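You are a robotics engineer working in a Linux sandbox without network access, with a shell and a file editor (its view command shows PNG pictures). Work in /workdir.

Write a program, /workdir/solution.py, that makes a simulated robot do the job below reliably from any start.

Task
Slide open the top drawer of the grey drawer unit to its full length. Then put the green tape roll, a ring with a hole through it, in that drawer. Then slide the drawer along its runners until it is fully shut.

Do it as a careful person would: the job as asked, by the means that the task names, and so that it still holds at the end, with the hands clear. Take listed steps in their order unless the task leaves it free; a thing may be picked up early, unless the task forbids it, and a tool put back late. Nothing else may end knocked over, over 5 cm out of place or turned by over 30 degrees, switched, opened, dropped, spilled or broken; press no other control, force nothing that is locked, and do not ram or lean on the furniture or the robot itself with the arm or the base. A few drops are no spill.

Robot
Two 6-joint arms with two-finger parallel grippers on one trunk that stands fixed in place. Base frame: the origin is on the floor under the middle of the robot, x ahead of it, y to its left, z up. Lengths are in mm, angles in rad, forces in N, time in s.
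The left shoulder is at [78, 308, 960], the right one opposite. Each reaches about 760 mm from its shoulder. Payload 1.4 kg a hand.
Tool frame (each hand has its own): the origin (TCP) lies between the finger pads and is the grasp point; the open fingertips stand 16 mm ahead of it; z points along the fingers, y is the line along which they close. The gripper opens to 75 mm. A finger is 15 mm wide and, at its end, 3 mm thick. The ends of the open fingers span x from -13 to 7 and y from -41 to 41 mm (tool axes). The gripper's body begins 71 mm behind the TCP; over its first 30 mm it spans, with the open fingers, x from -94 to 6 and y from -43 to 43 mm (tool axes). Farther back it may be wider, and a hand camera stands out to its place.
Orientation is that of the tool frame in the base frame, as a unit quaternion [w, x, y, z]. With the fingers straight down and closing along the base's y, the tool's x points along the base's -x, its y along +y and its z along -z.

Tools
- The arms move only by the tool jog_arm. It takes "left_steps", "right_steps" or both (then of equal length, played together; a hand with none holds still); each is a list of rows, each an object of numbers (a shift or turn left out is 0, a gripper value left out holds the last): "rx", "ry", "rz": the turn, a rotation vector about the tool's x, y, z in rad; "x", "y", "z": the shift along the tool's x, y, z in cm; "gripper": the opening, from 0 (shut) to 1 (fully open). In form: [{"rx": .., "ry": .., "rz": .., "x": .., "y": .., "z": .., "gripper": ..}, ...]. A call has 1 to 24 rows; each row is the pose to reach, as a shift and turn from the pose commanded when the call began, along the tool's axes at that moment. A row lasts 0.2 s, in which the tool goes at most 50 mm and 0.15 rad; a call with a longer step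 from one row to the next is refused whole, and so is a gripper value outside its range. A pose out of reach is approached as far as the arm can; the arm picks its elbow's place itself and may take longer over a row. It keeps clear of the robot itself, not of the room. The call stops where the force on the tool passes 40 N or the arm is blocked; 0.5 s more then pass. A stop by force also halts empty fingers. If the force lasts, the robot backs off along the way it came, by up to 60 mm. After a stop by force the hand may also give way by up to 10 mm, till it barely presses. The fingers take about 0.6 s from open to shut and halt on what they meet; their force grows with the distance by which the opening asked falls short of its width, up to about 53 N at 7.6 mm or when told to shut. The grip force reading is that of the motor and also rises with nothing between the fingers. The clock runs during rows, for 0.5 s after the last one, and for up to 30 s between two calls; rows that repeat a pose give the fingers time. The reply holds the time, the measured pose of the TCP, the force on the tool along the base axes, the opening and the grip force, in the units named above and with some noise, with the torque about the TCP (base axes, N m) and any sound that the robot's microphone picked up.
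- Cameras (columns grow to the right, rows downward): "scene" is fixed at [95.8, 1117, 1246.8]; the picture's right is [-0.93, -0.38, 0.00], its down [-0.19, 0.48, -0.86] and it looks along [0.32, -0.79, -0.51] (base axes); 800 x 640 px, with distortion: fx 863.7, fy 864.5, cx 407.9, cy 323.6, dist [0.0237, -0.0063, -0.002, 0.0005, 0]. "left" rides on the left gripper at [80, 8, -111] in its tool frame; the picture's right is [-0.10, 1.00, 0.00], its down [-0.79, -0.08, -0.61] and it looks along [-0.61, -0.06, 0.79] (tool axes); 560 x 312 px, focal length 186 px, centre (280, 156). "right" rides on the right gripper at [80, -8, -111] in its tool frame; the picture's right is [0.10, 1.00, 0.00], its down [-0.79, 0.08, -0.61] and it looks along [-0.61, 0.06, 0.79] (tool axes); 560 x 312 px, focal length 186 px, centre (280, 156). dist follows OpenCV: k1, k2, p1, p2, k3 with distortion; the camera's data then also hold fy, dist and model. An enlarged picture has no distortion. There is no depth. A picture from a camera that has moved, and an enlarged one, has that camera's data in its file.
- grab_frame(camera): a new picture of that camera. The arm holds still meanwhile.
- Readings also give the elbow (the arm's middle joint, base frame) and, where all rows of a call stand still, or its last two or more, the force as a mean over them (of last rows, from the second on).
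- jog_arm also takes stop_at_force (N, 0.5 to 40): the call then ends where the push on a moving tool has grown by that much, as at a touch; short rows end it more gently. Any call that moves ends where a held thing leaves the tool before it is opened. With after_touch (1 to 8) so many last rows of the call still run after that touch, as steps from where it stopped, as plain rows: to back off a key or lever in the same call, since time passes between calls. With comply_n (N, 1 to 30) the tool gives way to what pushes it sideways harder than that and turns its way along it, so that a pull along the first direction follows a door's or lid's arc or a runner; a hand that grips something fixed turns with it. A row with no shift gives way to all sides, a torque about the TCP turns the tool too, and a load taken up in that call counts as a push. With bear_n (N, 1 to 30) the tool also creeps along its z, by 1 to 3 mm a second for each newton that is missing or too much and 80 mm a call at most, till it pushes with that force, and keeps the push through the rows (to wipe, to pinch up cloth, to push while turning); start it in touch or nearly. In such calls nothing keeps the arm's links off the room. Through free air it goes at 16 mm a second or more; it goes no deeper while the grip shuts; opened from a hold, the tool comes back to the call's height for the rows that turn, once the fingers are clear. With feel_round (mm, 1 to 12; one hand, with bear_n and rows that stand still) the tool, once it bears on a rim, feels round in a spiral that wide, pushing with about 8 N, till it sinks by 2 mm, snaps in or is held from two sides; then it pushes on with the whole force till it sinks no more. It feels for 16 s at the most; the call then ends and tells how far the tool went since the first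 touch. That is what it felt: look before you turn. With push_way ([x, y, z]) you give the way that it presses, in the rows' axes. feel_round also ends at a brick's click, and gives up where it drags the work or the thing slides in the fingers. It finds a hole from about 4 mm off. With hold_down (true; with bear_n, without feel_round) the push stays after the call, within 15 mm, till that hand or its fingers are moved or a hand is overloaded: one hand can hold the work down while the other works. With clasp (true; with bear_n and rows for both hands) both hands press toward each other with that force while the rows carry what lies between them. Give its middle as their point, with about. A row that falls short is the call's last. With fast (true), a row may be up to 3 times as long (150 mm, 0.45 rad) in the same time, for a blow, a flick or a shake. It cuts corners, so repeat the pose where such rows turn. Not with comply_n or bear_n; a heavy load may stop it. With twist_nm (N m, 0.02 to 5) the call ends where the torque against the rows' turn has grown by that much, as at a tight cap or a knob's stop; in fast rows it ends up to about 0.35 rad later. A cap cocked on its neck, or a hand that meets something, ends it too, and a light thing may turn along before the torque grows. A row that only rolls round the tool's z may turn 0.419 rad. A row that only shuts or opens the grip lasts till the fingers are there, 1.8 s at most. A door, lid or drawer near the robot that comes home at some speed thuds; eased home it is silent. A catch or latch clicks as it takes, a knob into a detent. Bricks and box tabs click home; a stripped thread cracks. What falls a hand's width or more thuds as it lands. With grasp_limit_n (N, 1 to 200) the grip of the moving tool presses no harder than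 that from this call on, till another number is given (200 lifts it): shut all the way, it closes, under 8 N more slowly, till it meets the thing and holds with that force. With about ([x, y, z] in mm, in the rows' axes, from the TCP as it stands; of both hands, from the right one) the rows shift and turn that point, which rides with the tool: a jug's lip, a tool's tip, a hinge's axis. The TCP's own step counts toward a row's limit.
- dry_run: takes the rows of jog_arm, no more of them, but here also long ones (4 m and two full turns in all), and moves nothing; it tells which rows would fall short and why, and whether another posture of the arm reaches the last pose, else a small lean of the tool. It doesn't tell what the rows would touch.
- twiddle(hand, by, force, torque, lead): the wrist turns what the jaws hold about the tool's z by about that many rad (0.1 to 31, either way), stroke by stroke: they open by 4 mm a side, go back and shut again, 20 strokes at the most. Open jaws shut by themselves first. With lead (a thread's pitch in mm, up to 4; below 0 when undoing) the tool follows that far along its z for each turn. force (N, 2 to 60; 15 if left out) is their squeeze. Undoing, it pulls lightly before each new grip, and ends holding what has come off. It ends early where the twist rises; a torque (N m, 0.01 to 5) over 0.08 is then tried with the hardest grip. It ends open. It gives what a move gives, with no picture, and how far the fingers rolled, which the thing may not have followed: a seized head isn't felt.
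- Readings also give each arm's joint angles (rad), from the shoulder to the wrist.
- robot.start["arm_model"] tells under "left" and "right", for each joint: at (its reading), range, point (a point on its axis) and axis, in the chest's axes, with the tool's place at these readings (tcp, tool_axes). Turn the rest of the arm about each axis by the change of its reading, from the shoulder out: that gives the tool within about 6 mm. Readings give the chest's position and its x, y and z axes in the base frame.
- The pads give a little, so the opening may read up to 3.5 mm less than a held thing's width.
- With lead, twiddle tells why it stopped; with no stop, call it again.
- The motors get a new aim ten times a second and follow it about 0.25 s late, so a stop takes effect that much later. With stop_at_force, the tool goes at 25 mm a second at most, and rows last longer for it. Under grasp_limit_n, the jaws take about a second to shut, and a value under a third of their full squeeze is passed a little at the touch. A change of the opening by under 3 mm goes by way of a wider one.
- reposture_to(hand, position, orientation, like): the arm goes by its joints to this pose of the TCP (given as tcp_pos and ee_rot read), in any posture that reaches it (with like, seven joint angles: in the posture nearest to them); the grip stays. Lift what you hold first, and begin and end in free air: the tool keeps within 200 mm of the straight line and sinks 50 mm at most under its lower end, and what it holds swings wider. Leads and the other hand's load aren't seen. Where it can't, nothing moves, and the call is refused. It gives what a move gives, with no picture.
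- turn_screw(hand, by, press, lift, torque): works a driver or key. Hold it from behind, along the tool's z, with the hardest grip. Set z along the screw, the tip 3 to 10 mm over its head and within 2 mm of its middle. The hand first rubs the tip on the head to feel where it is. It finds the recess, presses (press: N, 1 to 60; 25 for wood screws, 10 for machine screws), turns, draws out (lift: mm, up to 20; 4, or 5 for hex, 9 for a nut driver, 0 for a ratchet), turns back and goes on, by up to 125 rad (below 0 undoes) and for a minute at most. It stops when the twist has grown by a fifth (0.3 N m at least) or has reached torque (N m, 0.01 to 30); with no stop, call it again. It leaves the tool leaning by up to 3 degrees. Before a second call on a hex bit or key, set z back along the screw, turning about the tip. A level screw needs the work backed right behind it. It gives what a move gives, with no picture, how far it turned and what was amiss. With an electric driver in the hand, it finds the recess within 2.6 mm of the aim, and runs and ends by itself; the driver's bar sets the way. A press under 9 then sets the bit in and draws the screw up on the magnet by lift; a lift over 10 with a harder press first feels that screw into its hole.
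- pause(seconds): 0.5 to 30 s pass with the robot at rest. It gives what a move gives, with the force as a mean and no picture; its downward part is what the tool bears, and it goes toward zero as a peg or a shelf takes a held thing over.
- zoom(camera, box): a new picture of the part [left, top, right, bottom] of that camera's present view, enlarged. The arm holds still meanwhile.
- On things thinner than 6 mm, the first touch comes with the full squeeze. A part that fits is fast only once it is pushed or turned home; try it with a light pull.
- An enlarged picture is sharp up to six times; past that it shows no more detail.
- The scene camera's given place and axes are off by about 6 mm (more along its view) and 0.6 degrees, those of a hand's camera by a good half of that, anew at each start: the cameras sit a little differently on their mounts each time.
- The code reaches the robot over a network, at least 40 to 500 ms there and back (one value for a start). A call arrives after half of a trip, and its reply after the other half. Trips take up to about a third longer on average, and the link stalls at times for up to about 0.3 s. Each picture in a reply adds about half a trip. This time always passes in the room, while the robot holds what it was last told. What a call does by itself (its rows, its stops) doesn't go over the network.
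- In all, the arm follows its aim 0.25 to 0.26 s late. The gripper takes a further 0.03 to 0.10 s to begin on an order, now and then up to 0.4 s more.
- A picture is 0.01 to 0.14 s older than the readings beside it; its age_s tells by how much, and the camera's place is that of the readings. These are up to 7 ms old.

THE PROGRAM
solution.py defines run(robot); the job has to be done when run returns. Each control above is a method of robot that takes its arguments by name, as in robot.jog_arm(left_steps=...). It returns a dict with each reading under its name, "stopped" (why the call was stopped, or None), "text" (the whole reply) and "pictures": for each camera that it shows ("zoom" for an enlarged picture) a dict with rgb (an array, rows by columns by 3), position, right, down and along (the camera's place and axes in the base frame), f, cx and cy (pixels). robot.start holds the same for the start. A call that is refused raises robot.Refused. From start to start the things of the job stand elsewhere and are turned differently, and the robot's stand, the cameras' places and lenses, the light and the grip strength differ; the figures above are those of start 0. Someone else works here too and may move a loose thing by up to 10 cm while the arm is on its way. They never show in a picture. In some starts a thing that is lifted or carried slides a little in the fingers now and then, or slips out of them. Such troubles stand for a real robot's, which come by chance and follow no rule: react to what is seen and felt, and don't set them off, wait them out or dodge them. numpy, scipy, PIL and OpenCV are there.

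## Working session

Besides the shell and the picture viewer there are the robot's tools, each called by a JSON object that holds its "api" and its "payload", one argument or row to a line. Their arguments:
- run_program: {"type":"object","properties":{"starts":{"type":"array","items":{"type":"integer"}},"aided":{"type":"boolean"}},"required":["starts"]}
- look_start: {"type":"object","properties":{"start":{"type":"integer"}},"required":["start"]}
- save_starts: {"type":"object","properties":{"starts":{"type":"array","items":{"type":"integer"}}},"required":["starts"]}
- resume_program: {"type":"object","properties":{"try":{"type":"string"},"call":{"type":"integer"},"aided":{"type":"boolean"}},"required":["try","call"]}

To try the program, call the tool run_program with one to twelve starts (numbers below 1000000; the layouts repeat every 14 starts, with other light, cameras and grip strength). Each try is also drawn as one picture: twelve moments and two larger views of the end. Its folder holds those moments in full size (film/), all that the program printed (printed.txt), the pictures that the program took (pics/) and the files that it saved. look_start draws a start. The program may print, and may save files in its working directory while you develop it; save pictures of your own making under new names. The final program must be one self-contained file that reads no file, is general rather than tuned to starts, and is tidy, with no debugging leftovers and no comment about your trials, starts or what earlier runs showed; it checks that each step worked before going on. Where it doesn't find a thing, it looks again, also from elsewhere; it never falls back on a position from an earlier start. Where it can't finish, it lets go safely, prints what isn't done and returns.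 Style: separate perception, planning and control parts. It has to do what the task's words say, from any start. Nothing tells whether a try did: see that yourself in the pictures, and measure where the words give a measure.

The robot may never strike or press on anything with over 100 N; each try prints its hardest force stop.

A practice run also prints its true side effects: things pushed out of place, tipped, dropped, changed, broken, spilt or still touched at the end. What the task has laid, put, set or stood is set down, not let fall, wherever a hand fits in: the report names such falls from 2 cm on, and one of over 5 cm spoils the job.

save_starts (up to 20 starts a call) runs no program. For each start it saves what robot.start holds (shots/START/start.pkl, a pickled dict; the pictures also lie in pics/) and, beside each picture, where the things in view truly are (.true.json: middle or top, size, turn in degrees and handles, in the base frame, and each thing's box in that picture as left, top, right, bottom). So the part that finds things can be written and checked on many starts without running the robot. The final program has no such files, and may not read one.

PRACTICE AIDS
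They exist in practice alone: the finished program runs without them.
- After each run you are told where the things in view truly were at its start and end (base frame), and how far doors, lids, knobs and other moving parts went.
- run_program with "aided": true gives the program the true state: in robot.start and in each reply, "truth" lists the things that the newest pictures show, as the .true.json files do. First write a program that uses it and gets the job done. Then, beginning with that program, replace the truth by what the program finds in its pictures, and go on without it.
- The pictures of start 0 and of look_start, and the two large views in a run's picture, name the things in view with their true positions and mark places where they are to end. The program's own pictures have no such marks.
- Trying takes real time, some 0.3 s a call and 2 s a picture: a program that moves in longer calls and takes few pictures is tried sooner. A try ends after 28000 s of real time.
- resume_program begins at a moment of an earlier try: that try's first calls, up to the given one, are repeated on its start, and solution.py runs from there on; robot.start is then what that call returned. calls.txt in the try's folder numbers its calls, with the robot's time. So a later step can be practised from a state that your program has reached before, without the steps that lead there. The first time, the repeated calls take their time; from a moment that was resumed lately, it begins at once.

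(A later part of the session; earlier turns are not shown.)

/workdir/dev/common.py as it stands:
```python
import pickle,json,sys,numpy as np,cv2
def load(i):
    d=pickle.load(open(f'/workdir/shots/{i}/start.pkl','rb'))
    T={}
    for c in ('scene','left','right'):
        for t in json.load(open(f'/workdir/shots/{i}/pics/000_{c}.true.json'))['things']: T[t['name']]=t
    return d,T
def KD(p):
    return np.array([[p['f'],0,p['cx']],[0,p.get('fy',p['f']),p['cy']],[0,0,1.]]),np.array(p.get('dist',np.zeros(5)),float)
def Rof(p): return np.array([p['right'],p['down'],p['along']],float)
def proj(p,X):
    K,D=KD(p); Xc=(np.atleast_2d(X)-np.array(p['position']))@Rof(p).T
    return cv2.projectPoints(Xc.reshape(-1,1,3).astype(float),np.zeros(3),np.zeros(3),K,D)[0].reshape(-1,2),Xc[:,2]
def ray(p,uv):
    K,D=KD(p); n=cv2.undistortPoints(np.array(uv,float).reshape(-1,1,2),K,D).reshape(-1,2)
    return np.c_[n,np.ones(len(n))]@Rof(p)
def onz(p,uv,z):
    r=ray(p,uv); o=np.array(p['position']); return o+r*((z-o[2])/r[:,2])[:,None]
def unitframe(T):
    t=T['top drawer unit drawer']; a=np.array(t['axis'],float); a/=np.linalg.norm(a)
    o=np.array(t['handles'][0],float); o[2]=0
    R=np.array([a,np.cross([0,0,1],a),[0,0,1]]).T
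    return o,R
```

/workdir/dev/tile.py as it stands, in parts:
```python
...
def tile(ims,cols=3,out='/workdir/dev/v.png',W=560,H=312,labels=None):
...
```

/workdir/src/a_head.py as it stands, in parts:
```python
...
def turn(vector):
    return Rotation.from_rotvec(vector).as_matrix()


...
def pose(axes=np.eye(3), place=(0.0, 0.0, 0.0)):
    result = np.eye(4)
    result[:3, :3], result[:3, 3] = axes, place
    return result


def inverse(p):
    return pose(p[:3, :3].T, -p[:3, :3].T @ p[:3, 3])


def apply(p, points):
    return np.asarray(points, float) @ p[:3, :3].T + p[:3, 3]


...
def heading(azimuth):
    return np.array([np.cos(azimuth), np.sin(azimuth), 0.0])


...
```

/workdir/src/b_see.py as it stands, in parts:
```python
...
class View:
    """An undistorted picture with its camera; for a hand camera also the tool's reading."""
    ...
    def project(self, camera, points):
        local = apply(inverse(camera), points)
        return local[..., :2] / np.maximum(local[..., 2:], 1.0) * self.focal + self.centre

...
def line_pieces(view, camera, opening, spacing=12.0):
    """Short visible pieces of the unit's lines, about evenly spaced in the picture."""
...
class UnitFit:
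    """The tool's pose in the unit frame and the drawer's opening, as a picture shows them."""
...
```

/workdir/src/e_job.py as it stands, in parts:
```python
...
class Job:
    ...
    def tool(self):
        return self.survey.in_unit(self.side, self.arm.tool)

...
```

```bash
cd /workdir && cat runs/008_start7/trace.txt
```

```text
>> stroke 1
>> handle_hold
>> handle_hold
    right 0.0 215.0 [  0.   0. 516.] [-0.34, 0.0, -0.94]
3 t8 l 7 d [ 150.1   70.5 -163.2] -> [ 262.1 -271.7 1000.8] F [-3.9  1.   2.4] w 75.1  
>> take_hold
5 t13 r 17 d [-77.1 228.8 161.9] -> [ 45.2  -0.5 641.2] F [4.9 3.6 3.8] w 75.0  
6   FIT score 90 share 0.66 open 0.0 true 0.0 chg [-1.1  0.7  0.7] [11.6  6.3 -0.8  0. ] yaw -178.0 mount [1.7 2.  0.5]
8 t15 r 3 d [ -5.  -11.4  81.3] -> [ 15.   -8.4 570.4] F [8.3 5.9 6.7] w 37.9  
9   FIT score 92 share 0.62 open 0.0 true 0.0 chg [ 0.2 -0.1  0.2] [ 0.5 -3.2  0.2  0. ] yaw -179.3 mount [1.7 2.  0.5]
10 t17 r 3 d [ 7.3  1.1 29. ] -> [  6.8   0.4 543.5] F [6.5 4.1 4.8] w 37.9  
11 t18 r 4 d [-1.6  0.7 28.3] -> [ -8.5  -2.8 523.4] F [ 0.3 -0.8  2.2] w 37.9  
12 t20 r 2 d [1.9 8.5 4.1] -> [  6.5   6.  506.3] F [-1.6 -0.4 -1.6] w 37.9  
13 t21 r 2 d [ -6.4 -11.5  -7.2] -> [ -9.7  -6.1 526.9] F [0.6 0.7 2.1] w 37.9  
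14 t22 r 2 d [ 5.2 10.8  7. ] -> [ -3.4  -1.6 519.6] F [1.4 1.6 1.7] w 37.9  ['right hand out of reach, approached as far as the arm can: row 1 (row 1: the arm is stretched; short by 7.0 mm and 0.017 rad)']
15 t23 r 1 d [0. 0. 0.] -> [  1.6  -0.8 517.7] F [0.9 0.2 1.7] w 11.5  
16 t27 r 20 d [ -0.9  38.  -12.5] -> [  7.1  -6.5 515.3] F [-12.9  -1.6  -4.6] w 11.5  
17 t32 r 21 d [-10.5 190.3 -86.9] -> [251.   -8.  516.9] F [ -3.6  -3.4 -11.2] w 11.5  
18 t33 r 1 d [0. 0. 0.] -> [250.3  -4.  530.4] F [-1.1 -0.1 -3. ] w 38.4  
19 t34 r 4 d [  0.6   0.6 -55. ] -> [255.7  -6.1 551.3] F [-1.1 -1.  -2.9] w 38.4  ["right hand out of reach, approached as far as the arm can: row 2 (row 2: the arm would meet the robot's body; short by 6.0 mm and 0.0 rad)"]
20 t35 r 3 d [  2.4   1.9 -33.4] -> [255.7  -6.1 551.3] F [-0.2 -2.6 -2.1] w 38.4  ["right hand out of reach, approached as far as the arm can: row 1 (row 1: the arm would meet the robot's body; short by 11.0 mm and 0.0 rad)"]
21 t36 r 3 d [  2.4   1.9 -33.4] -> [255.7  -6.1 551.3] F [-1.4 -1.3 -3.2] w 38.4  ["right hand out of reach, approached as far as the arm can: row 1 (row 1: the arm would meet the robot's body; short by 11.0 mm and 0.0 rad)"]
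22 t37 r 3 d [  2.4   1.9 -33.4] -> [255.7  -6.1 551.3] F [-1.2 -0.8 -3.1] w 38.4  ["right hand out of reach, approached as far as the arm can: row 1 (row 1: the arm would meet the robot's body; short by 10.0 mm and 0.0 rad)"]
!! stroke the right arm did not reach its goal
>> stroke 1
>> handle_hold
>> handle_hold
    right 0.0 190.0 [  0.   0. 516.] [-0.5, 0.0, -0.87]
>> wall_hold
    right 70.0 355.0 [  0. 172. 536.] [-0.0, 0.0, -1.0]
>> take_hold 70.0
23 dry right hand would fall short: row 1 (row 1: the arm would meet the robot's body; short by 110.0 mm and 0.0 rad; another posture of the arm reaches the last pose)
24 dry right hand would fall short: row 1 (row 1: the arm would meet the robot's body; short by 110.0 mm and 0.0 rad; another posture of the arm reaches the last pose)
26 t43 r 22 d [ 181.8 -186.4   23.1] -> [ 66.8 171.5 600.3] F [-1.  -0.2  0. ] w 45.3  
27 t44 r 1 d [1.1 0.5 8.7] -> [ 67.1 170.3 590.7] F [6.6 0.8 4.8] w 45.3  
28   FIT score 70 share 0.73 open 249.5 true 240.2 chg [ 0.7  0.7 -0.8] [-8.4 -1.6  1.5  0. ] yaw -179.5 mount [1.7 2.  0.5]
29 t46 r 3 d [ 9.  -2.  27.7] -> [ 74.9 171.4 564.7] F [ 3.4 -0.5  3.1] w 45.3  
30 t48 r 4 d [-1.  -1.  29.6] -> [ 74.6 173.9 535.5] F [6.4 1.1 5.7] w 45.3  
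31 t49 r 1 d [0. 0. 0.] -> [ 73.9 173.8 535.5] F [4.7 1.2 4.1] w 12.0  
32 t53 r 19 d [187.4   6.    5.2] -> [239.4 171.1 534.6] F [-5.   0.5  3.8] w 12.0  
>> slide_home 1
33 t55 r 3 d [ 4.   0.2 -0.1] -> [242.6 171.3 534.4] F [-5.1  0.2  1.8] w 12.0  
34 t56 r 3 d [ 4.   0.2 -0.2] -> [246.  171.1 534.6] F [-5.4  0.6  2. ] w 12.0  
35 t57 r 3 d [ 4.   0.2 -0.2] -> [249.3 171.2 534.6] F [-5.7  0.8 -0.4] w 12.0  
36 t58 r 3 d [ 4.   0.2 -0.2] -> [253.9 171.1 534.6] F [-4.9  1.9  0.9] w 12.0  
37 t60 r 3 d [ 4.   0.2 -0.2] -> [256.5 171.2 534.6] F [-5.1  2.1  0.6] w 12.0  
38 t61 r 3 d [ 4.   0.2 -0.2] -> [259.9 171.4 534.4] F [-5.5  0.6  0.8] w 12.0  
39 t62 r 3 d [ 4.   0.2 -0.2] -> [265.1 171.  534.9] F [-5.3  2.9  0.9] w 12.0  
40 t63 r 2 d [ 4.   0.2 -0.2] -> [268.7 171.  534.8] F [-5.9  2.2  1.4] w 12.0  
41 t64 r 2 d [ 4.   0.2 -0.2] -> [273.2 171.  534.7] F [-5.9  1.7 -0.8] w 12.0  
42 t66 r 2 d [ 4.   0.2 -0.2] -> [273.5 171.  534.7] F [-7.5  1.8 -0.7] w 12.0  
43 t67 r 2 d [ 4.   0.2 -0.2] -> [273.9 170.8 534.6] F [-8.3  2.1 -0.5] w 12.0  
44 t68 r 2 d [ 4.   0.2 -0.3] -> [274.2 170.7 534.8] F [-8.2  3.3 -3.4] w 12.0  
45 t69 r 2 d [ 4.   0.2 -0.3] -> [274.6 170.6 534.6] F [-9.8  3.4 -1.9] w 12.0  
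46 t70 r 2 d [ 4.   0.2 -0.4] -> [274.9 170.1 534.6] F [-8.9  5.3 -3. ] w 12.0  
47 t71 r 2 d [ 4.   0.2 -0.4] -> [275.2 169.9 534.4] F [-9.1  5.7 -3.1] w 12.0  
48 t72 r 2 d [ 4.   0.2 -0.5] -> [275.2 169.6 534.5] F [-10.5   6.4  -7.3] w 12.0  
49 t74 r 4 d [-19.6  -0.8   2.6] -> [274.3 170.8 533.8] F [-0.7  3.4  2.9] w 12.1  
50 t75 r 1 d [0. 0. 0.] -> [301.8 171.1 536.6] F [-0.1  0.5  2. ] w 44.9  
51 t76 r 4 d [  1.3  -0.2 -55. ] -> [308.3 173.8 587.6] F [-0.4  1.4 -4.8] w 44.9  
52 t77 r 1 d [-6.3  2.1 -4.2] -> [303.8 172.2 591.3] F [ 1.   1.3 -2.4] w 44.9  
>> survey_drawer
54 t82 r 19 d [-107.1  118.3 -160.8] -> [198.7  53.  749. ] F [-2.  -1.3 -3.6] w 0.1  
55   FIT score 83 share 0.68 open 441.0 true 433.0 chg [ 0.5 -1.2  0.3] [ 5.   1.8  6.  -9.8] yaw -179.8 mount [1.7 2.  0.5]
57 t84 r 4 d [  -1.6 -117.5    2.8] -> [ 76.3  43.3 756.1] F [-1.9 -1.3 -0.4] w 0.1  
58 t85 r 1 d [ 5.9  5.6 12.8] -> [ 81.1  48.6 743.8] F [2.5 1.4 1. ] w 0.1  
59   FIT score 96 share 0.78 open 444.5 true 433.0 chg [-0.9  0.5 -0.4] [ 6.1  1.6 -1.2  3.5] yaw -179.8 mount [1.7 2.  0.5]
>> stroke 1
>> handle_hold
>> handle_hold
    right 0.0 190.0 [  0.   0. 516.] [-0.5, 0.0, -0.87]
>> wall_hold
    right 70.0 355.0 [  0. 172. 536.] [-0.0, 0.0, -1.0]
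>> take_hold 70.0
61 t91 r 16 d [122.6 -15.1 157.4] -> [ 65.5 173.8 583.5] F [7.3 1.5 4.3] w 45.4  
62   FIT score 68 share 0.74 open 444.5 true 433.0 chg [0.4 0.7 0.2] [-10.9  -4.2  -4.3   0. ] yaw -179.8 mount [1.7 2.  0.5]
63 t93 r 2 d [ 9.6  0.5 21.1] -> [ 73.2 173.3 564. ] F [4.6 0.2 4.8] w 45.4  
64 t94 r 4 d [ 0.7 -0.2 29.4] -> [ 75.5 173.5 534.2] F [6.3 0.3 5.4] w 45.4  
65 t95 r 1 d [0. 0. 0.] -> [ 74.9 174.4 533.8] F [5.1 0.7 4.9] w 12.0  
>> slide_home 1
66 t96 r 2 d [4.  0.1 0.1] -> [ 74.4 174.3 533.9] F [-7.4 -1.   0.8] w 12.0  
67 t98 r 2 d [4.  0.1 0.1] -> [ 74.6 174.  533.9] F [-7.7 -1.8  0.4] w 12.1  
68 t98 r 2 d [4.  0.2 0. ] -> [ 75.3 173.9 533.8] F [-6.4 -0.8  0.3] w 12.0  
69 t100 r 2 d [ 4.   0.2 -0. ] -> [ 75.9 173.7 534. ] F [-8.3 -0.9  0. ] w 12.1  
70 t101 r 2 d [ 4.   0.2 -0.1] -> [ 76.5 173.  533.9] F [-9.4 -1.4  0.4] w 12.1  
71 t102 r 2 d [ 4.   0.2 -0.1] -> [ 77.  173.2 533.6] F [-8.9 -1.5  0.6] w 12.0  
72 t103 r 2 d [ 4.   0.2 -0.2] -> [ 77.2 172.4 533.7] F [-10.1  -1.8   0.4] w 12.1  
73 t104 r 2 d [ 4.   0.2 -0.2] -> [ 77.5 172.9 533.4] F [-8.9 -1.2 -0.3] w 12.0  
74 t105 r 2 d [ 4.   0.2 -0.3] -> [ 77.7 172.2 533.3] F [-8.8 -1.3 -0.2] w 12.0  
75 t106 r 2 d [ 4.   0.2 -0.3] -> [ 77.9 172.3 533.2] F [-9.  -2.  -2.7] w 12.0  
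76 t107 r 2 d [ 4.   0.2 -0.4] -> [ 78.1 171.8 533.2] F [-10.2  -1.4  -3.8] w 12.1  
77 t108 r 2 d [ 4.   0.2 -0.4] -> [ 78.3 171.9 532.7] F [-10.3  -2.   -2.3] w 12.0  
78 t109 r 2 d [ 4.   0.2 -0.5] -> [ 79.  171.7 532.5] F [-10.4  -2.3  -3.8] w 12.0  
79 t110 r 2 d [ 4.   0.2 -0.6] -> [ 80.5 171.6 532.3] F [-10.7  -0.8  -5.4] w 12.0  
80 t112 r 2 d [ 4.   0.2 -0.6] -> [ 81.6 171.7 532. ] F [-10.6  -0.5  -6.9] w 12.0  
81 t113 r 2 d [ 3.9  0.2 -0.6] -> [ 82.  171.6 531.8] F [-12.8  -1.   -6.7] w 12.0  
82 t115 r 8 d [-39.2  -1.7   6.8] -> [ 77.5 173.4 533.5] F [4.2 2.  5.1] w 12.1  
83 t116 r 1 d [0. 0. 0.] -> [ 93.7 173.5 532.3] F [0.3 0.1 1.5] w 44.9  
84 t118 r 4 d [  1.3  -0.1 -55. ] -> [103.8 176.  577.7] F [-5.4 -0.8 -6.4] w 44.9  
85 t118 r 1 d [ -9.    2.2 -10. ] -> [ 95.1 172.9 588.1] F [-6.8 -1.9 -5.7] w 44.9  
>> survey_drawer
87 t122 r 16 d [ 100.1  124.2 -158.8] -> [195.5  51.4 749.4] F [-3.1 -3.2 -2.9] w 0.1  
88   FIT score 86 share 0.72 open 439.1 true 433.0 chg [ 0.1 -0.7 -0.3] [  7.    1.6   2.7 -12.5] yaw 180.0 mount [1.7 2.  0.5]
90 t125 r 4 d [   2.4 -116.5    1.7] -> [ 80.6  47.5 753.3] F [7.7 4.4 1.3] w 0.1  
91 t126 r 1 d [ 2.7 -1.1  7.4] -> [ 80.2  50.  744.6] F [8.3 5.  1.5] w 0.1  
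92   FIT score 99 share 0.74 open 447.3 true 433.0 chg [-0.6  0.   0.1] [3.8 5.1 3.3 8.2] yaw 180.0 mount [1.7 2.  0.5]
92   TAPE (array([-183.9,   30.8,  611.2]), [0.04, 0.02, 1.0]) true (array([-181.7,   29.9,  609. ]), 0) (array([ 19.4, -56. , 500. ]), 0)
>> locate_tape
93   TAPE (array([-184. ,   30.7,  611.3]), [0.04, 0.02, 1.0]) true (array([-181.7,   29.9,  609. ]), 0) (array([ 19.4, -56. , 500. ]), 0)
>> pick
>> grasp
>> grasp
>> drag_nearer
>> hook
    right [-170.5   35.3  634.1] lean 50 az -62
95 t131 r 11 d [   4.2 -214.4   76.3] -> [-134.3   47.7  666.4] F [5.3 1.8 4.4] w 0.1  
96   FIT score 25 share 0.82 open 455.0 true 433.0 chg [-0.3 -1.3  2.1] [ -2.1 -11.6  -5.3   0. ] yaw 180.0 mount [1.7 2.  0.5]
97   TAPE (array([-183.7,   31. ,  614.1]), [0.04, 0.05, 1.0]) true (array([-181.7,   29.9,  609. ]), 0)
>> hook
    right [-170.7   35.5  637.4] lean 48 az -62
98 t133 r 4 d [-0.  -5.9 36.2] -> [-165.6   34.1  649.5] F [12.   4.9  7.5] w 0.1  
99 t134 r 1 d [-0.5  4.  -0.5] -> [-164.9   35.   648.9] F [2.2 0.3 1.4] w 0.1  
100 t135 r 1 d [-0.9  2.8 -0.1] -> [-162.9   35.6  646.6] F [-2.1 -0.5  0.1] w 0.1  
101   TAPE (array([-182.7,   29.9,  614. ]), [0.03, 0.07, 1.0]) true (array([-181.7,   29.9,  609. ]), 0)
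>> hook
    right [-169.7   34.4  637.3] lean 48 az -62
102 t136 r 2 d [-0.9 -0.2 18.5] -> [-172.1   30.4  632.2] F [4.1 2.4 5. ] w 0.1  
103 t137 r 1 d [ 1.4 -3.   1. ] -> [-174.6   30.1  633.2] F [12.6  5.6  8. ] w 0.1  
104 t143 r 23 d [-18.8  55.3 -61.1] -> [-141.9   39.3  630.8] F [-0.4 -1.5 -0.5] w 0.1 stopped in row 23 (right hand): the arm was blocked (hand on something outside); the commanded pose is now the measured one ['stops so far: 1', 'stopped in row 23 (right hand): the arm was blocked (hand on something outside); the commanded pose is now the measured one']
105 t145 r 7 d [  4.  -20.9 -52.2] -> [-104.1   53.2  660.3] F [-5.7 -2.6 -7. ] w 0.1  ['stops so far: 1']
106 t146 r 2 d [  2.7 -14.9  -3.4] -> [-107.1   49.4  674. ] F [-2.6 -0.3 -3.3] w 0.1  ['stops so far: 1']
!! drag_nearer the right arm was stopped: stopped in row 23 (right hand): the arm was blocked (hand on something outside); the commanded pose is now the measured one
>> locate_tape
107   TAPE (array([-148.5,   42.1,  614.4]), [0.04, 0.04, 1.0]) true (array([-146.7,   42.9,  609. ]), 0) (array([ 19.4, -56. , 500. ]), 0)
>> pick
>> grasp
>> grasp
>> drag_nearer
>> hook
    right [-138.5   45.6  640.4] lean 32 az -60
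109 t149 r 6 d [ 6.8 -9.5 -0.1] -> [-115.    49.4  692.4] F [9.5 4.6 3.1] w 0.1  ['stops so far: 1']
110 t150 r 1 d [-0.1  6.8  6.3] -> [-116.7   49.8  691. ] F [9.6 3.7 4.5] w 0.1  ['stops so far: 1']
111 t151 r 1 d [-1.1  7.   4.4] -> [-116.1   50.2  688. ] F [-0.9 -1.1  1.6] w 0.1  ['stops so far: 1']
112   FIT score 49 share 0.81 open 455.0 true 432.9 chg [ 0.2 -0.7  1.3] [ -2.8 -10.2  -2.6   0. ] yaw 180.0 mount [1.7 2.  0.5]
113   TAPE (array([-147.9,   35.4,  613. ]), [0.03, 0.1, 0.99]) true (array([-146.1,   40.8,  609. ]), 0)
>> hook
    right [-137.9   39.   639. ] lean 33 az 99
114 t153 r 24 d [ 2.   5.6 32.4] -> [-114.6   47.5  680. ] F [-0.6 -0.5  0.9] w 0.1  ['right hand out of reach, approached as far as the arm can: row 4 (row 4: joint 6 at its end (1 is at the shoulder); short by 2.0 mm and 0.105 rad)', 'stops so far: 1']
>> locate_tape
116   TAPE (array([-148.4,   34.9,  613.5]), [0.03, 0.13, 0.99]) true (array([-146.1,   40.8,  609. ]), 0) (array([ 20.6, -57. , 500. ]), 0)
>> pick
>> grasp
>> grasp
>> drag_nearer
>> hook
    right [-138.5   38.5  639.5] lean 33 az 99
117 dry right hand would fall short: row 2 (row 2: joint 6 at its end (1 is at the shoulder); short by 120.0 mm and 2.321 rad; another posture of the arm reaches the last pose)
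118 dry right hand would fall short: row 3, 4 (row 3: joint 6 at its end (1 is at the shoulder); short by 119.0 mm and 2.321 rad; another posture of the arm reaches the last pose)
119 dry right hand would fall short: row 2 (row 2: joint 6 at its end (1 is at the shoulder); short by 132.0 mm and 2.321 rad; another posture of the arm reaches the last pose)
120 dry right hand would fall short: row 2 (row 2: joint 6 at its end (1 is at the shoulder); short by 84.0 mm and 2.339 rad; another posture of the arm reaches the last pose)
121 dry right hand would fall short: row 3, 4 (row 3: joint 6 at its end (1 is at the shoulder); short by 84.0 mm and 2.339 rad; another posture of the arm reaches the last pose)
122 dry right hand would fall short: row 2 (row 2: joint 6 at its end (1 is at the shoulder); short by 101.0 mm and 2.339 rad; another posture of the arm reaches the last pose)
!! drag_nearer no clear way for the right arm
>> locate_tape
123   TAPE (array([-148.5,   34.9,  613.5]), [0.04, 0.12, 0.99]) true (array([-146.1,   40.8,  609. ]), 0) (array([ 20.6, -57. , 500. ]), 0)
>> pick
>> grasp
>> grasp
>> drag_nearer
>> hook
    right [-138.5   38.5  639.5] lean 33 az 99
124 dry right hand would fall short: row 2 (row 2: joint 6 at its end (1 is at the shoulder); short by 120.0 mm and 2.321 rad; another posture of the arm reaches the last pose)
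125 dry right hand would fall short: row 3, 4 (row 3: joint 6 at its end (1 is at the shoulder); short by 119.0 mm and 2.321 rad; another posture of the arm reaches the last pose)
126 dry right hand would fall short: row 2 (row 2: joint 6 at its end (1 is at the shoulder); short by 132.0 mm and 2.321 rad; another posture of the arm reaches the last pose)
127 dry right hand would fall short: row 2 (row 2: joint 6 at its end (1 is at the shoulder); short by 84.0 mm and 2.339 rad; another posture of the arm reaches the last pose)
128 dry right hand would fall short: row 3, 4 (row 3: joint 6 at its end (1 is at the shoulder); short by 84.0 mm and 2.339 rad; another posture of the arm reaches the last pose)
129 dry right hand would fall short: row 2 (row 2: joint 6 at its end (1 is at the shoulder); short by 101.0 mm and 2.339 rad; another posture of the arm reaches the last pose)
!! drag_nearer no clear way for the right arm
>> locate_tape
130   TAPE (array([-148.5,   34.8,  613.2]), [0.05, 0.13, 0.99]) true (array([-146.1,   40.8,  609. ]), 0) (array([ 20.6, -57. , 500. ]), 0)
>> pick
>> grasp
>> grasp
>> drag_nearer
>> hook
    right [-138.6   38.4  639.2] lean 33 az 99
131 dry right hand would fall short: row 2 (row 2: joint 6 at its end (1 is at the shoulder); short by 120.0 mm and 2.321 rad; another posture of the arm reaches the last pose)
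132 dry right hand would fall short: row 3, 4 (row 3: joint 6 at its end (1 is at the shoulder); short by 119.0 mm and 2.321 rad; another posture of the arm reaches the last pose)
133 dry right hand would fall short: row 2 (row 2: joint 6 at its end (1 is at the shoulder); short by 132.0 mm and 2.321 rad; another posture of the arm reaches the last pose)
134 dry right hand would fall short: row 2 (row 2: joint 6 at its end (1 is at the shoulder); short by 84.0 mm and 2.339 rad; another posture of the arm reaches the last pose)
135 dry right hand would fall short: row 3, 4 (row 3: joint 6 at its end (1 is at the shoulder); short by 84.0 mm and 2.339 rad; another posture of the arm reaches the last pose)
136 dry right hand would fall short: row 2 (row 2: joint 6 at its end (1 is at the shoulder); short by 101.0 mm and 2.339 rad; another posture of the arm reaches the last pose)
!! drag_nearer no clear way for the right arm
>> locate_tape
137   TAPE (array([-148.4,   35. ,  613.8]), [0.04, 0.12, 0.99]) true (array([-146.1,   40.8,  609. ]), 0) (array([ 20.6, -57. , 500. ]), 0)
>> pick
>> grasp
>> grasp
>> drag_nearer
>> hook
    right [-138.5   38.6  639.8] lean 33 az 99
138 dry right hand would fall short: row 2 (row 2: joint 6 at its end (1 is at the shoulder); short by 120.0 mm and 2.321 rad; another posture of the arm reaches the last pose)
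139 dry right hand would fall short: row 3, 4 (row 3: joint 6 at its end (1 is at the shoulder); short by 120.0 mm and 2.321 rad; another posture of the arm reaches the last pose)
140 dry right hand would fall short: row 2 (row 2: joint 6 at its end (1 is at the shoulder); short by 132.0 mm and 2.321 rad; another posture of the arm reaches the last pose)
141 dry right hand would fall short: row 2 (row 2: joint 6 at its end (1 is at the shoulder); short by 84.0 mm and 2.339 rad; another posture of the arm reaches the last pose)
142 dry right hand would fall short: row 3, 4 (row 3: joint 6 at its end (1 is at the shoulder); short by 84.0 mm and 2.339 rad; another posture of the arm reaches the last pose)
143 dry right hand would fall short: row 2 (row 2: joint 6 at its end (1 is at the shoulder); short by 101.0 mm and 2.339 rad; another posture of the arm reaches the last pose)
!! drag_nearer no clear way for the right arm
>> locate_tape
144   TAPE (array([-148.5,   34.8,  613.4]), [0.05, 0.13, 0.99]) true (array([-146.1,   40.8,  609. ]), 0) (array([ 20.6, -57. , 500. ]), 0)
>> pick
>> grasp
>> grasp
>> drag_nearer
>> hook
    right [-138.5   38.4  639.4] lean 32 az 99
145 dry right hand would fall short: row 2 (row 2: joint 6 at its end (1 is at the shoulder); short by 120.0 mm and 2.321 rad; another posture of the arm reaches the last pose)
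146 dry right hand would fall short: row 3, 4 (row 3: joint 6 at its end (1 is at the shoulder); short by 119.0 mm and 2.321 rad; another posture of the arm reaches the last pose)
147 dry right hand would fall short: row 2 (row 2: joint 6 at its end (1 is at the shoulder); short by 132.0 mm and 2.321 rad; another posture of the arm reaches the last pose)
148 dry right hand would fall short: row 2 (row 2: joint 6 at its end (1 is at the shoulder); short by 84.0 mm and 2.339 rad; another posture of the arm reaches the last pose)
149 dry right hand would fall short: row 3, 4 (row 3: joint 6 at its end (1 is at the shoulder); short by 84.0 mm and 2.339 rad; another posture of the arm reaches the last pose)
150 dry right hand would fall short: row 2 (row 2: joint 6 at its end (1 is at the shoulder); short by 101.0 mm and 2.339 rad; another posture of the arm reaches the last pose)
!! drag_nearer no clear way for the right arm
>> locate_tape
151   TAPE (array([-148.4,   34.6,  613.5]), [0.04, 0.13, 0.99]) true (array([-146.1,   40.8,  609. ]), 0) (array([ 20.6, -57. , 500. ]), 0)
>> pick
>> grasp
>> grasp
>> drag_nearer
>> hook
    right [-138.5   38.2  639.5] lean 32 az 99
152 dry right hand would fall short: row 2 (row 2: joint 6 at its end (1 is at the shoulder); short by 120.0 mm and 2.321 rad; another posture of the arm reaches the last pose)
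153 dry right hand would fall short: row 3, 4 (row 3: joint 6 at its end (1 is at the shoulder); short by 120.0 mm and 2.321 rad; another posture of the arm reaches the last pose)
154 dry right hand would fall short: row 2 (row 2: joint 6 at its end (1 is at the shoulder); short by 132.0 mm and 2.321 rad; another posture of the arm reaches the last pose)
155 dry right hand would fall short: row 2 (row 2: joint 6 at its end (1 is at the shoulder); short by 84.0 mm and 2.339 rad; another posture of the arm reaches the last pose)
156 dry right hand would fall short: row 3, 4 (row 3: joint 6 at its end (1 is at the shoulder); short by 84.0 mm and 2.339 rad; another posture of the arm reaches the last pose)
157 dry right hand would fall short: row 2 (row 2: joint 6 at its end (1 is at the shoulder); short by 101.0 mm and 2.339 rad; another posture of the arm reaches the last pose)
!! drag_nearer no clear way for the right arm
>> clear_hand
159 t169 r 24 d [ -20.4  199.9 -245.4] -> [122.4 227.6 786. ] F [-8.  -1.  -2.2] w 75.1  ['stops so far: 1']
160 t170 r 1 d [ 10.2  -4.4 -11.8] -> [131.9 233.1 799. ] F [-3.6  0.1 -1.4] w 75.1  ['stops so far: 1']
cpu 15.851076435
```

View /workdir/runs/008_start7/film.png

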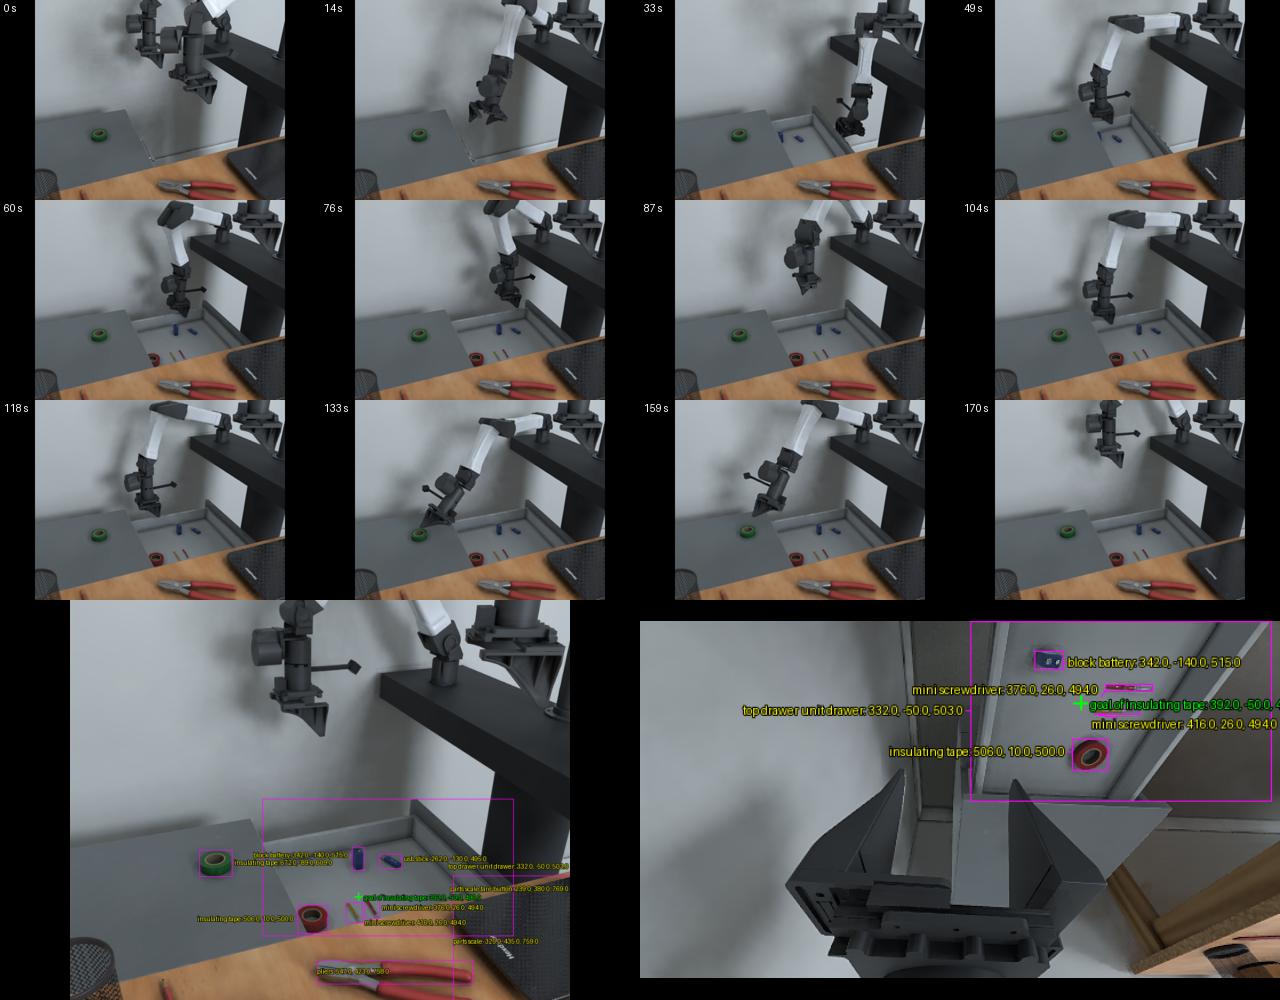

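```bash
cd /workdir && ls runs/008_start7 runs/008_start7/film runs/008_start7/pics && python3 - <<'E'
import json,glob
for i in range(14):
    f=sorted(glob.glob(f'shots/{i}/pics/*right*.true.json'))[0]
    t=json.load(open(f)); t=t['things'] if isinstance(t,dict) else t
    for x in t:
        if x['name'].startswith('top drawer unit drawer'): print(i,{k:v for k,v in x.items() if k not in('box','name')})
E
cat dev/dv.py dev/tile.py
```

```text
runs/008_start7:
calls.txt
film
film.png
pics
printed.txt
rec.pkl
solution.py
trace.txt

runs/008_start7/film:
00_0s.png
01_14s.png
02_33s.png
03_49s.png
04_60s.png
05_76s.png
06_87s.png
07_104s.png
08_118s.png
09_133s.png
10_159s.png
11_170s.png

runs/008_start7/pics:
000_left.json
000_left.png
000_right.json
000_right.png
000_scene.json
000_scene.png
001_zoom.json
001_zoom.png
002_zoom.json
002_zoom.png
007_zoom.json
007_zoom.png
011_zoom.json
011_zoom.png
034_zoom.json
034_zoom.png
068_zoom.json
068_zoom.png
072_zoom.json
072_zoom.png
076_zoom.json
076_zoom.png
107_zoom.json
107_zoom.png
112_zoom.json
112_zoom.png
113_zoom.json
113_zoom.png
116_zoom.json
116_zoom.png
117_zoom.json
117_zoom.png
122_zoom.json
122_zoom.png
129_zoom.json
129_zoom.png
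135_zoom.json
135_zoom.png
136_zoom.json
136_zoom.png
139_zoom.json
139_zoom.png
146_zoom.json
146_zoom.png
153_zoom.json
153_zoom.png
160_zoom.json
160_zoom.png
168_zoom.json
168_zoom.png
175_zoom.json
175_zoom.png
0 {'centre': [647.0, 435.0, 503.0], 'handles': [[476.0, 265.0, 516.0]], 'moves': 'slides', 'axis': [-0.71, -0.71, 0.0], 'now': 0.0, 'shut_open': [0.0, 455.0]}
1 {'centre': [647.0, 435.0, 503.0], 'handles': [[477.0, 264.0, 516.0]], 'moves': 'slides', 'axis': [-0.71, -0.71, 0.0], 'now': 0.0, 'shut_open': [0.0, 455.0]}
2 {'centre': [611.0, 400.0, 503.0], 'handles': [[441.0, 229.0, 516.0]], 'moves': 'slides', 'axis': [-0.71, -0.71, 0.0], 'now': 0.0, 'shut_open': [0.0, 455.0]}
3 {'centre': [611.0, 470.0, 503.0], 'handles': [[441.0, 300.0, 516.0]], 'moves': 'slides', 'axis': [-0.71, -0.71, 0.0], 'now': 0.0, 'shut_open': [0.0, 455.0]}
4 {'centre': [647.0, 435.0, 503.0], 'handles': [[477.0, 264.0, 516.0]], 'moves': 'slides', 'axis': [-0.71, -0.71, 0.0], 'now': 0.0, 'shut_open': [0.0, 455.0]}
5 {'centre': [647.0, 435.0, 503.0], 'handles': [[477.0, 264.0, 516.0]], 'moves': 'slides', 'axis': [-0.71, -0.71, 0.0], 'now': 0.0, 'shut_open': [0.0, 455.0]}
6 {'centre': [611.0, 470.0, 503.0], 'handles': [[441.0, 300.0, 516.0]], 'moves': 'slides', 'axis': [-0.71, -0.71, 0.0], 'now': 0.0, 'shut_open': [0.0, 455.0]}
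7 {'centre': [765.0, -50.0, 503.0], 'handles': [[524.0, -50.0, 516.0]], 'moves': 'slides', 'axis': [-1.0, 0.0, 0.0], 'now': 0.0, 'shut_open': [0.0, 455.0]}
8 {'centre': [647.0, 435.0, 503.0], 'handles': [[477.0, 264.0, 516.0]], 'moves': 'slides', 'axis': [-0.71, -0.71, 0.0], 'now': 0.0, 'shut_open': [0.0, 455.0]}
9 {'centre': [815.0, -100.0, 503.0], 'handles': [[574.0, -100.0, 516.0]], 'moves': 'slides', 'axis': [-1.0, 0.0, 0.0], 'now': 0.0, 'shut_open': [0.0, 455.0]}
10 {'centre': [647.0, 435.0, 503.0], 'handles': [[477.0, 264.0, 516.0]], 'moves': 'slides', 'axis': [-0.71, -0.71, 0.0], 'now': 0.0, 'shut_open': [0.0, 455.0]}
11 {'centre': [647.0, 435.0, 503.0], 'handles': [[477.0, 264.0, 516.0]], 'moves': 'slides', 'axis': [-0.71, -0.71, 0.0], 'now': 0.0, 'shut_open': [0.0, 455.0]}
12 {'centre': [815.0, -100.0, 503.0], 'handles': [[574.0, -100.0, 516.0]], 'moves': 'slides', 'axis': [-1.0, 0.0, 0.0], 'now': 0.0, 'shut_open': [0.0, 455.0]}
13 {'centre': [647.0, 435.0, 503.0], 'handles': [[477.0, 264.0, 516.0]], 'moves': 'slides', 'axis': [-0.71, -0.71, 0.0], 'now': 0.0, 'shut_open': [0.0, 455.0]}
import sys,time,glob,json,pickle
src=''.join(open(f).read() for f in sorted(glob.glob('/workdir/src/[a-e]_*.py')))
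exec(compile(src,'src','exec'))
from tile import tile
from common import load
np.set_printoptions(precision=1,suppress=True,linewidth=170)
def unitframe(T):
    t=T['top drawer unit drawer']; a=normed(t['axis'])
    o=np.array(t['handles'][0],float)-a*t['now']; o[2]=0
    return pose(np.array([a,np.cross(Z,a),Z]).T,o)
def toolof(d,s):
    q=d[s+'_ee_rot']; return pose(Rotation.from_quat([*q[1:],q[0]]).as_matrix(),d[s+'_tcp_pos'])
def draw(v,fit,mask=True):
    im=np.clip(255*(v.rgb/255.)**0.7,0,255).astype(np.uint8)
    if mask: cv2.drawContours(im,cv2.findContours(v.hidden,0,1)[0],-1,(0,0,255),1)
    if fit is None: return im
    for p in line_pieces(v,fit.tool@v.mount,fit.opening):
        cv2.circle(im,tuple((p[3:5]*16).round().astype(int)),16,[(255,0,0),(255,255,0),(255,0,255)][int(p[8])],-1,cv2.LINE_AA,4)
    return im
def err(v,fit,U):
    T=U@fit.tool; return np.r_[np.degrees(turn_vector(T[:3,:3]@v.tool[:3,:3].T)),T[:3,3]-v.tool[:3,3]]
import pickle,sys,numpy as np,cv2
def tile(ims,cols=3,out='/workdir/dev/v.png',W=560,H=312,labels=None):
    rows=(len(ims)+cols-1)//cols; o=np.zeros((rows*H,cols*W,3),np.uint8)
    for k,im in enumerate(ims):
        s=min(W/im.shape[1],H/im.shape[0])
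        if s!=1: im=cv2.resize(im,None,fx=s,fy=s,interpolation=cv2.INTER_AREA if s<1 else cv2.INTER_CUBIC)
        im=np.ascontiguousarray(im[:H,:W]).copy()
        cv2.putText(im,str(labels[k] if labels else k),(4,18),0,0.55,(255,255,0),1,cv2.LINE_AA)
        o[k//cols*H:k//cols*H+im.shape[0],k%cols*W:k%cols*W+im.shape[1]]=im
    cv2.imwrite(out,o[:,:,::-1])
if __name__=='__main__':
    S=pickle.load(open(sys.argv[1]+'/saved.pkl','rb'))
    ids=[int(x) for x in sys.argv[2:]] or range(len(S))
    tile([S[i]['pic']['rgb'] for i in ids],labels=['%d %s'%(i,S[i]['tag']) for i in ids])
```

```bash
cd /workdir && python3 - <<'E'
import sys; sys.path.insert(0,'dev')
from tile import tile
import cv2,numpy as np
ims=[cv2.imread(f'runs/008_start7/'+p)[:,:,::-1] for p in ['pics/068_zoom.png','pics/107_zoom.png','pics/076_zoom.png','film/11_170s.png']]
ims=[np.clip(255*(i/255.)**0.55,0,255).astype(np.uint8) for i in ims]
tile(ims,cols=2,W=900,H=560)
E
```

```text
(no output)
```

View /workdir/dev/v.png

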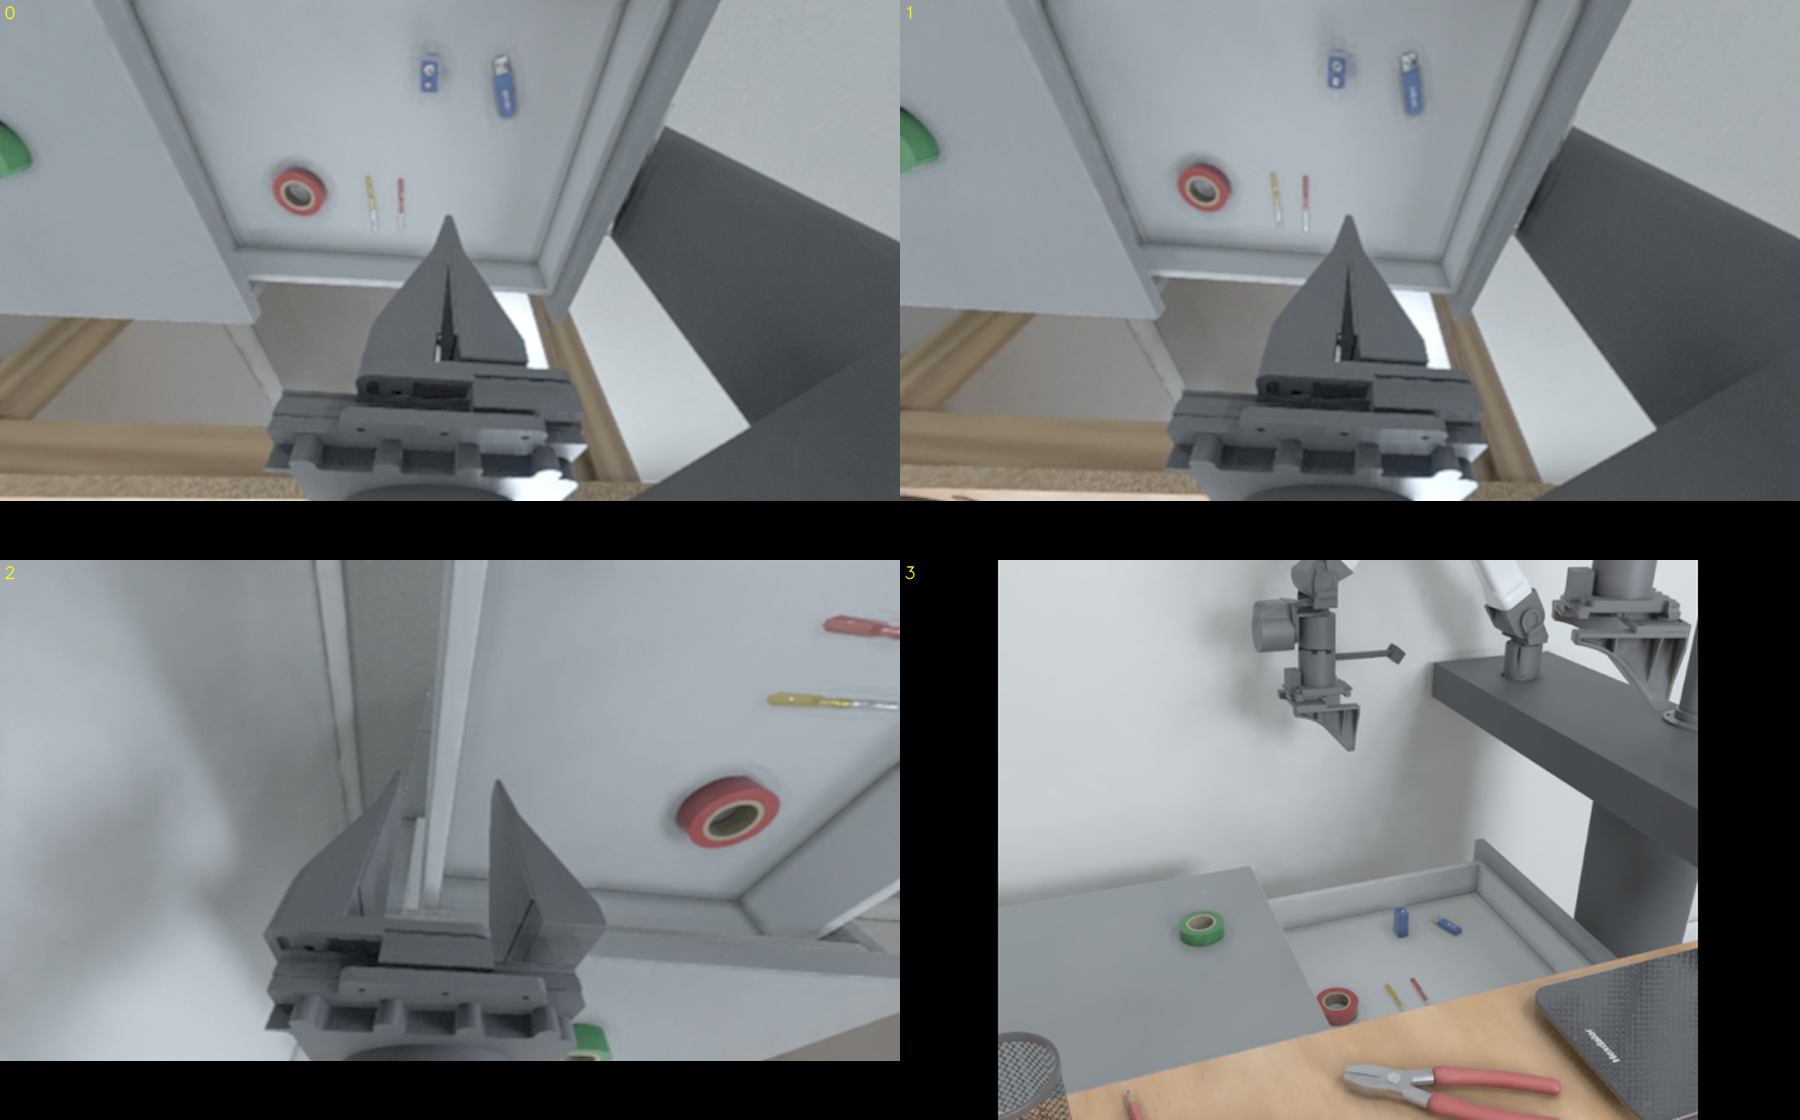

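```bash
cd /workdir && cat >> dev/dv.py <<'E'
def unpack(d):
    v=View.__new__(View); vars(v).update({k:x for k,x in d.items() if k not in('png','hid')})
    v.rgb=cv2.imdecode(d['png'],1); v.hidden=cv2.imdecode(d['hid'],0); v.shade=np.log(v.rgb.astype(np.float32).mean(axis=2)+10); return v
def rec(run):
    R=pickle.load(open(glob.glob(f'/workdir/runs/{run}*')[0]+'/rec.pkl','rb'))
    for r in R['rec']: r['view']=unpack(r['view'])
    return R
def big(v,s=2,g=0.6): return cv2.resize(np.clip(255*(v.rgb/255.)**g,0,255).astype(np.uint8),None,fx=s,fy=s,interpolation=cv2.INTER_CUBIC)
def dots(im,px,col,s=2,r=1.2):
    for p in np.reshape(px,(-1,2)):
        if abs(p).max()<5000: cv2.circle(im,tuple((((p+.5)*s-.5)*16).round().astype(int)),int(16*r),col,-1,cv2.LINE_AA,4)
    return im
def draw2(v,fit,s=2):
    im=big(v,s)
    for p in line_pieces(v,fit.tool@v.mount,fit.opening): dots(im,p[3:5],[(255,0,0),(255,255,0),(255,0,255)][int(p[8])],s)
    return im
E
cat > dev/t4.py <<'E'
from dv import *
R=rec('008_start7'); ims=[]
for r in R['rec']:
    if r['kind']=='unit' and r['n'] in (55,92):
        v=r['view']; f=UnitFit(**r['fit']); im=draw2(v,f,3)
        U=pose(turn(Z*np.pi),(524,-50,0))
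        for z in (400,516,600,700):
            dots(im,v.project(f.tool@v.mount,apply(inverse(U),[heading(a)*85+Z*z for a in np.linspace(0,6.28,60)])),(0,255,0),3)
        ims.append(im)
tile(ims,cols=1,W=1680,H=936)
E
cd dev && python3 t4.py
```

```text
(no output)
```

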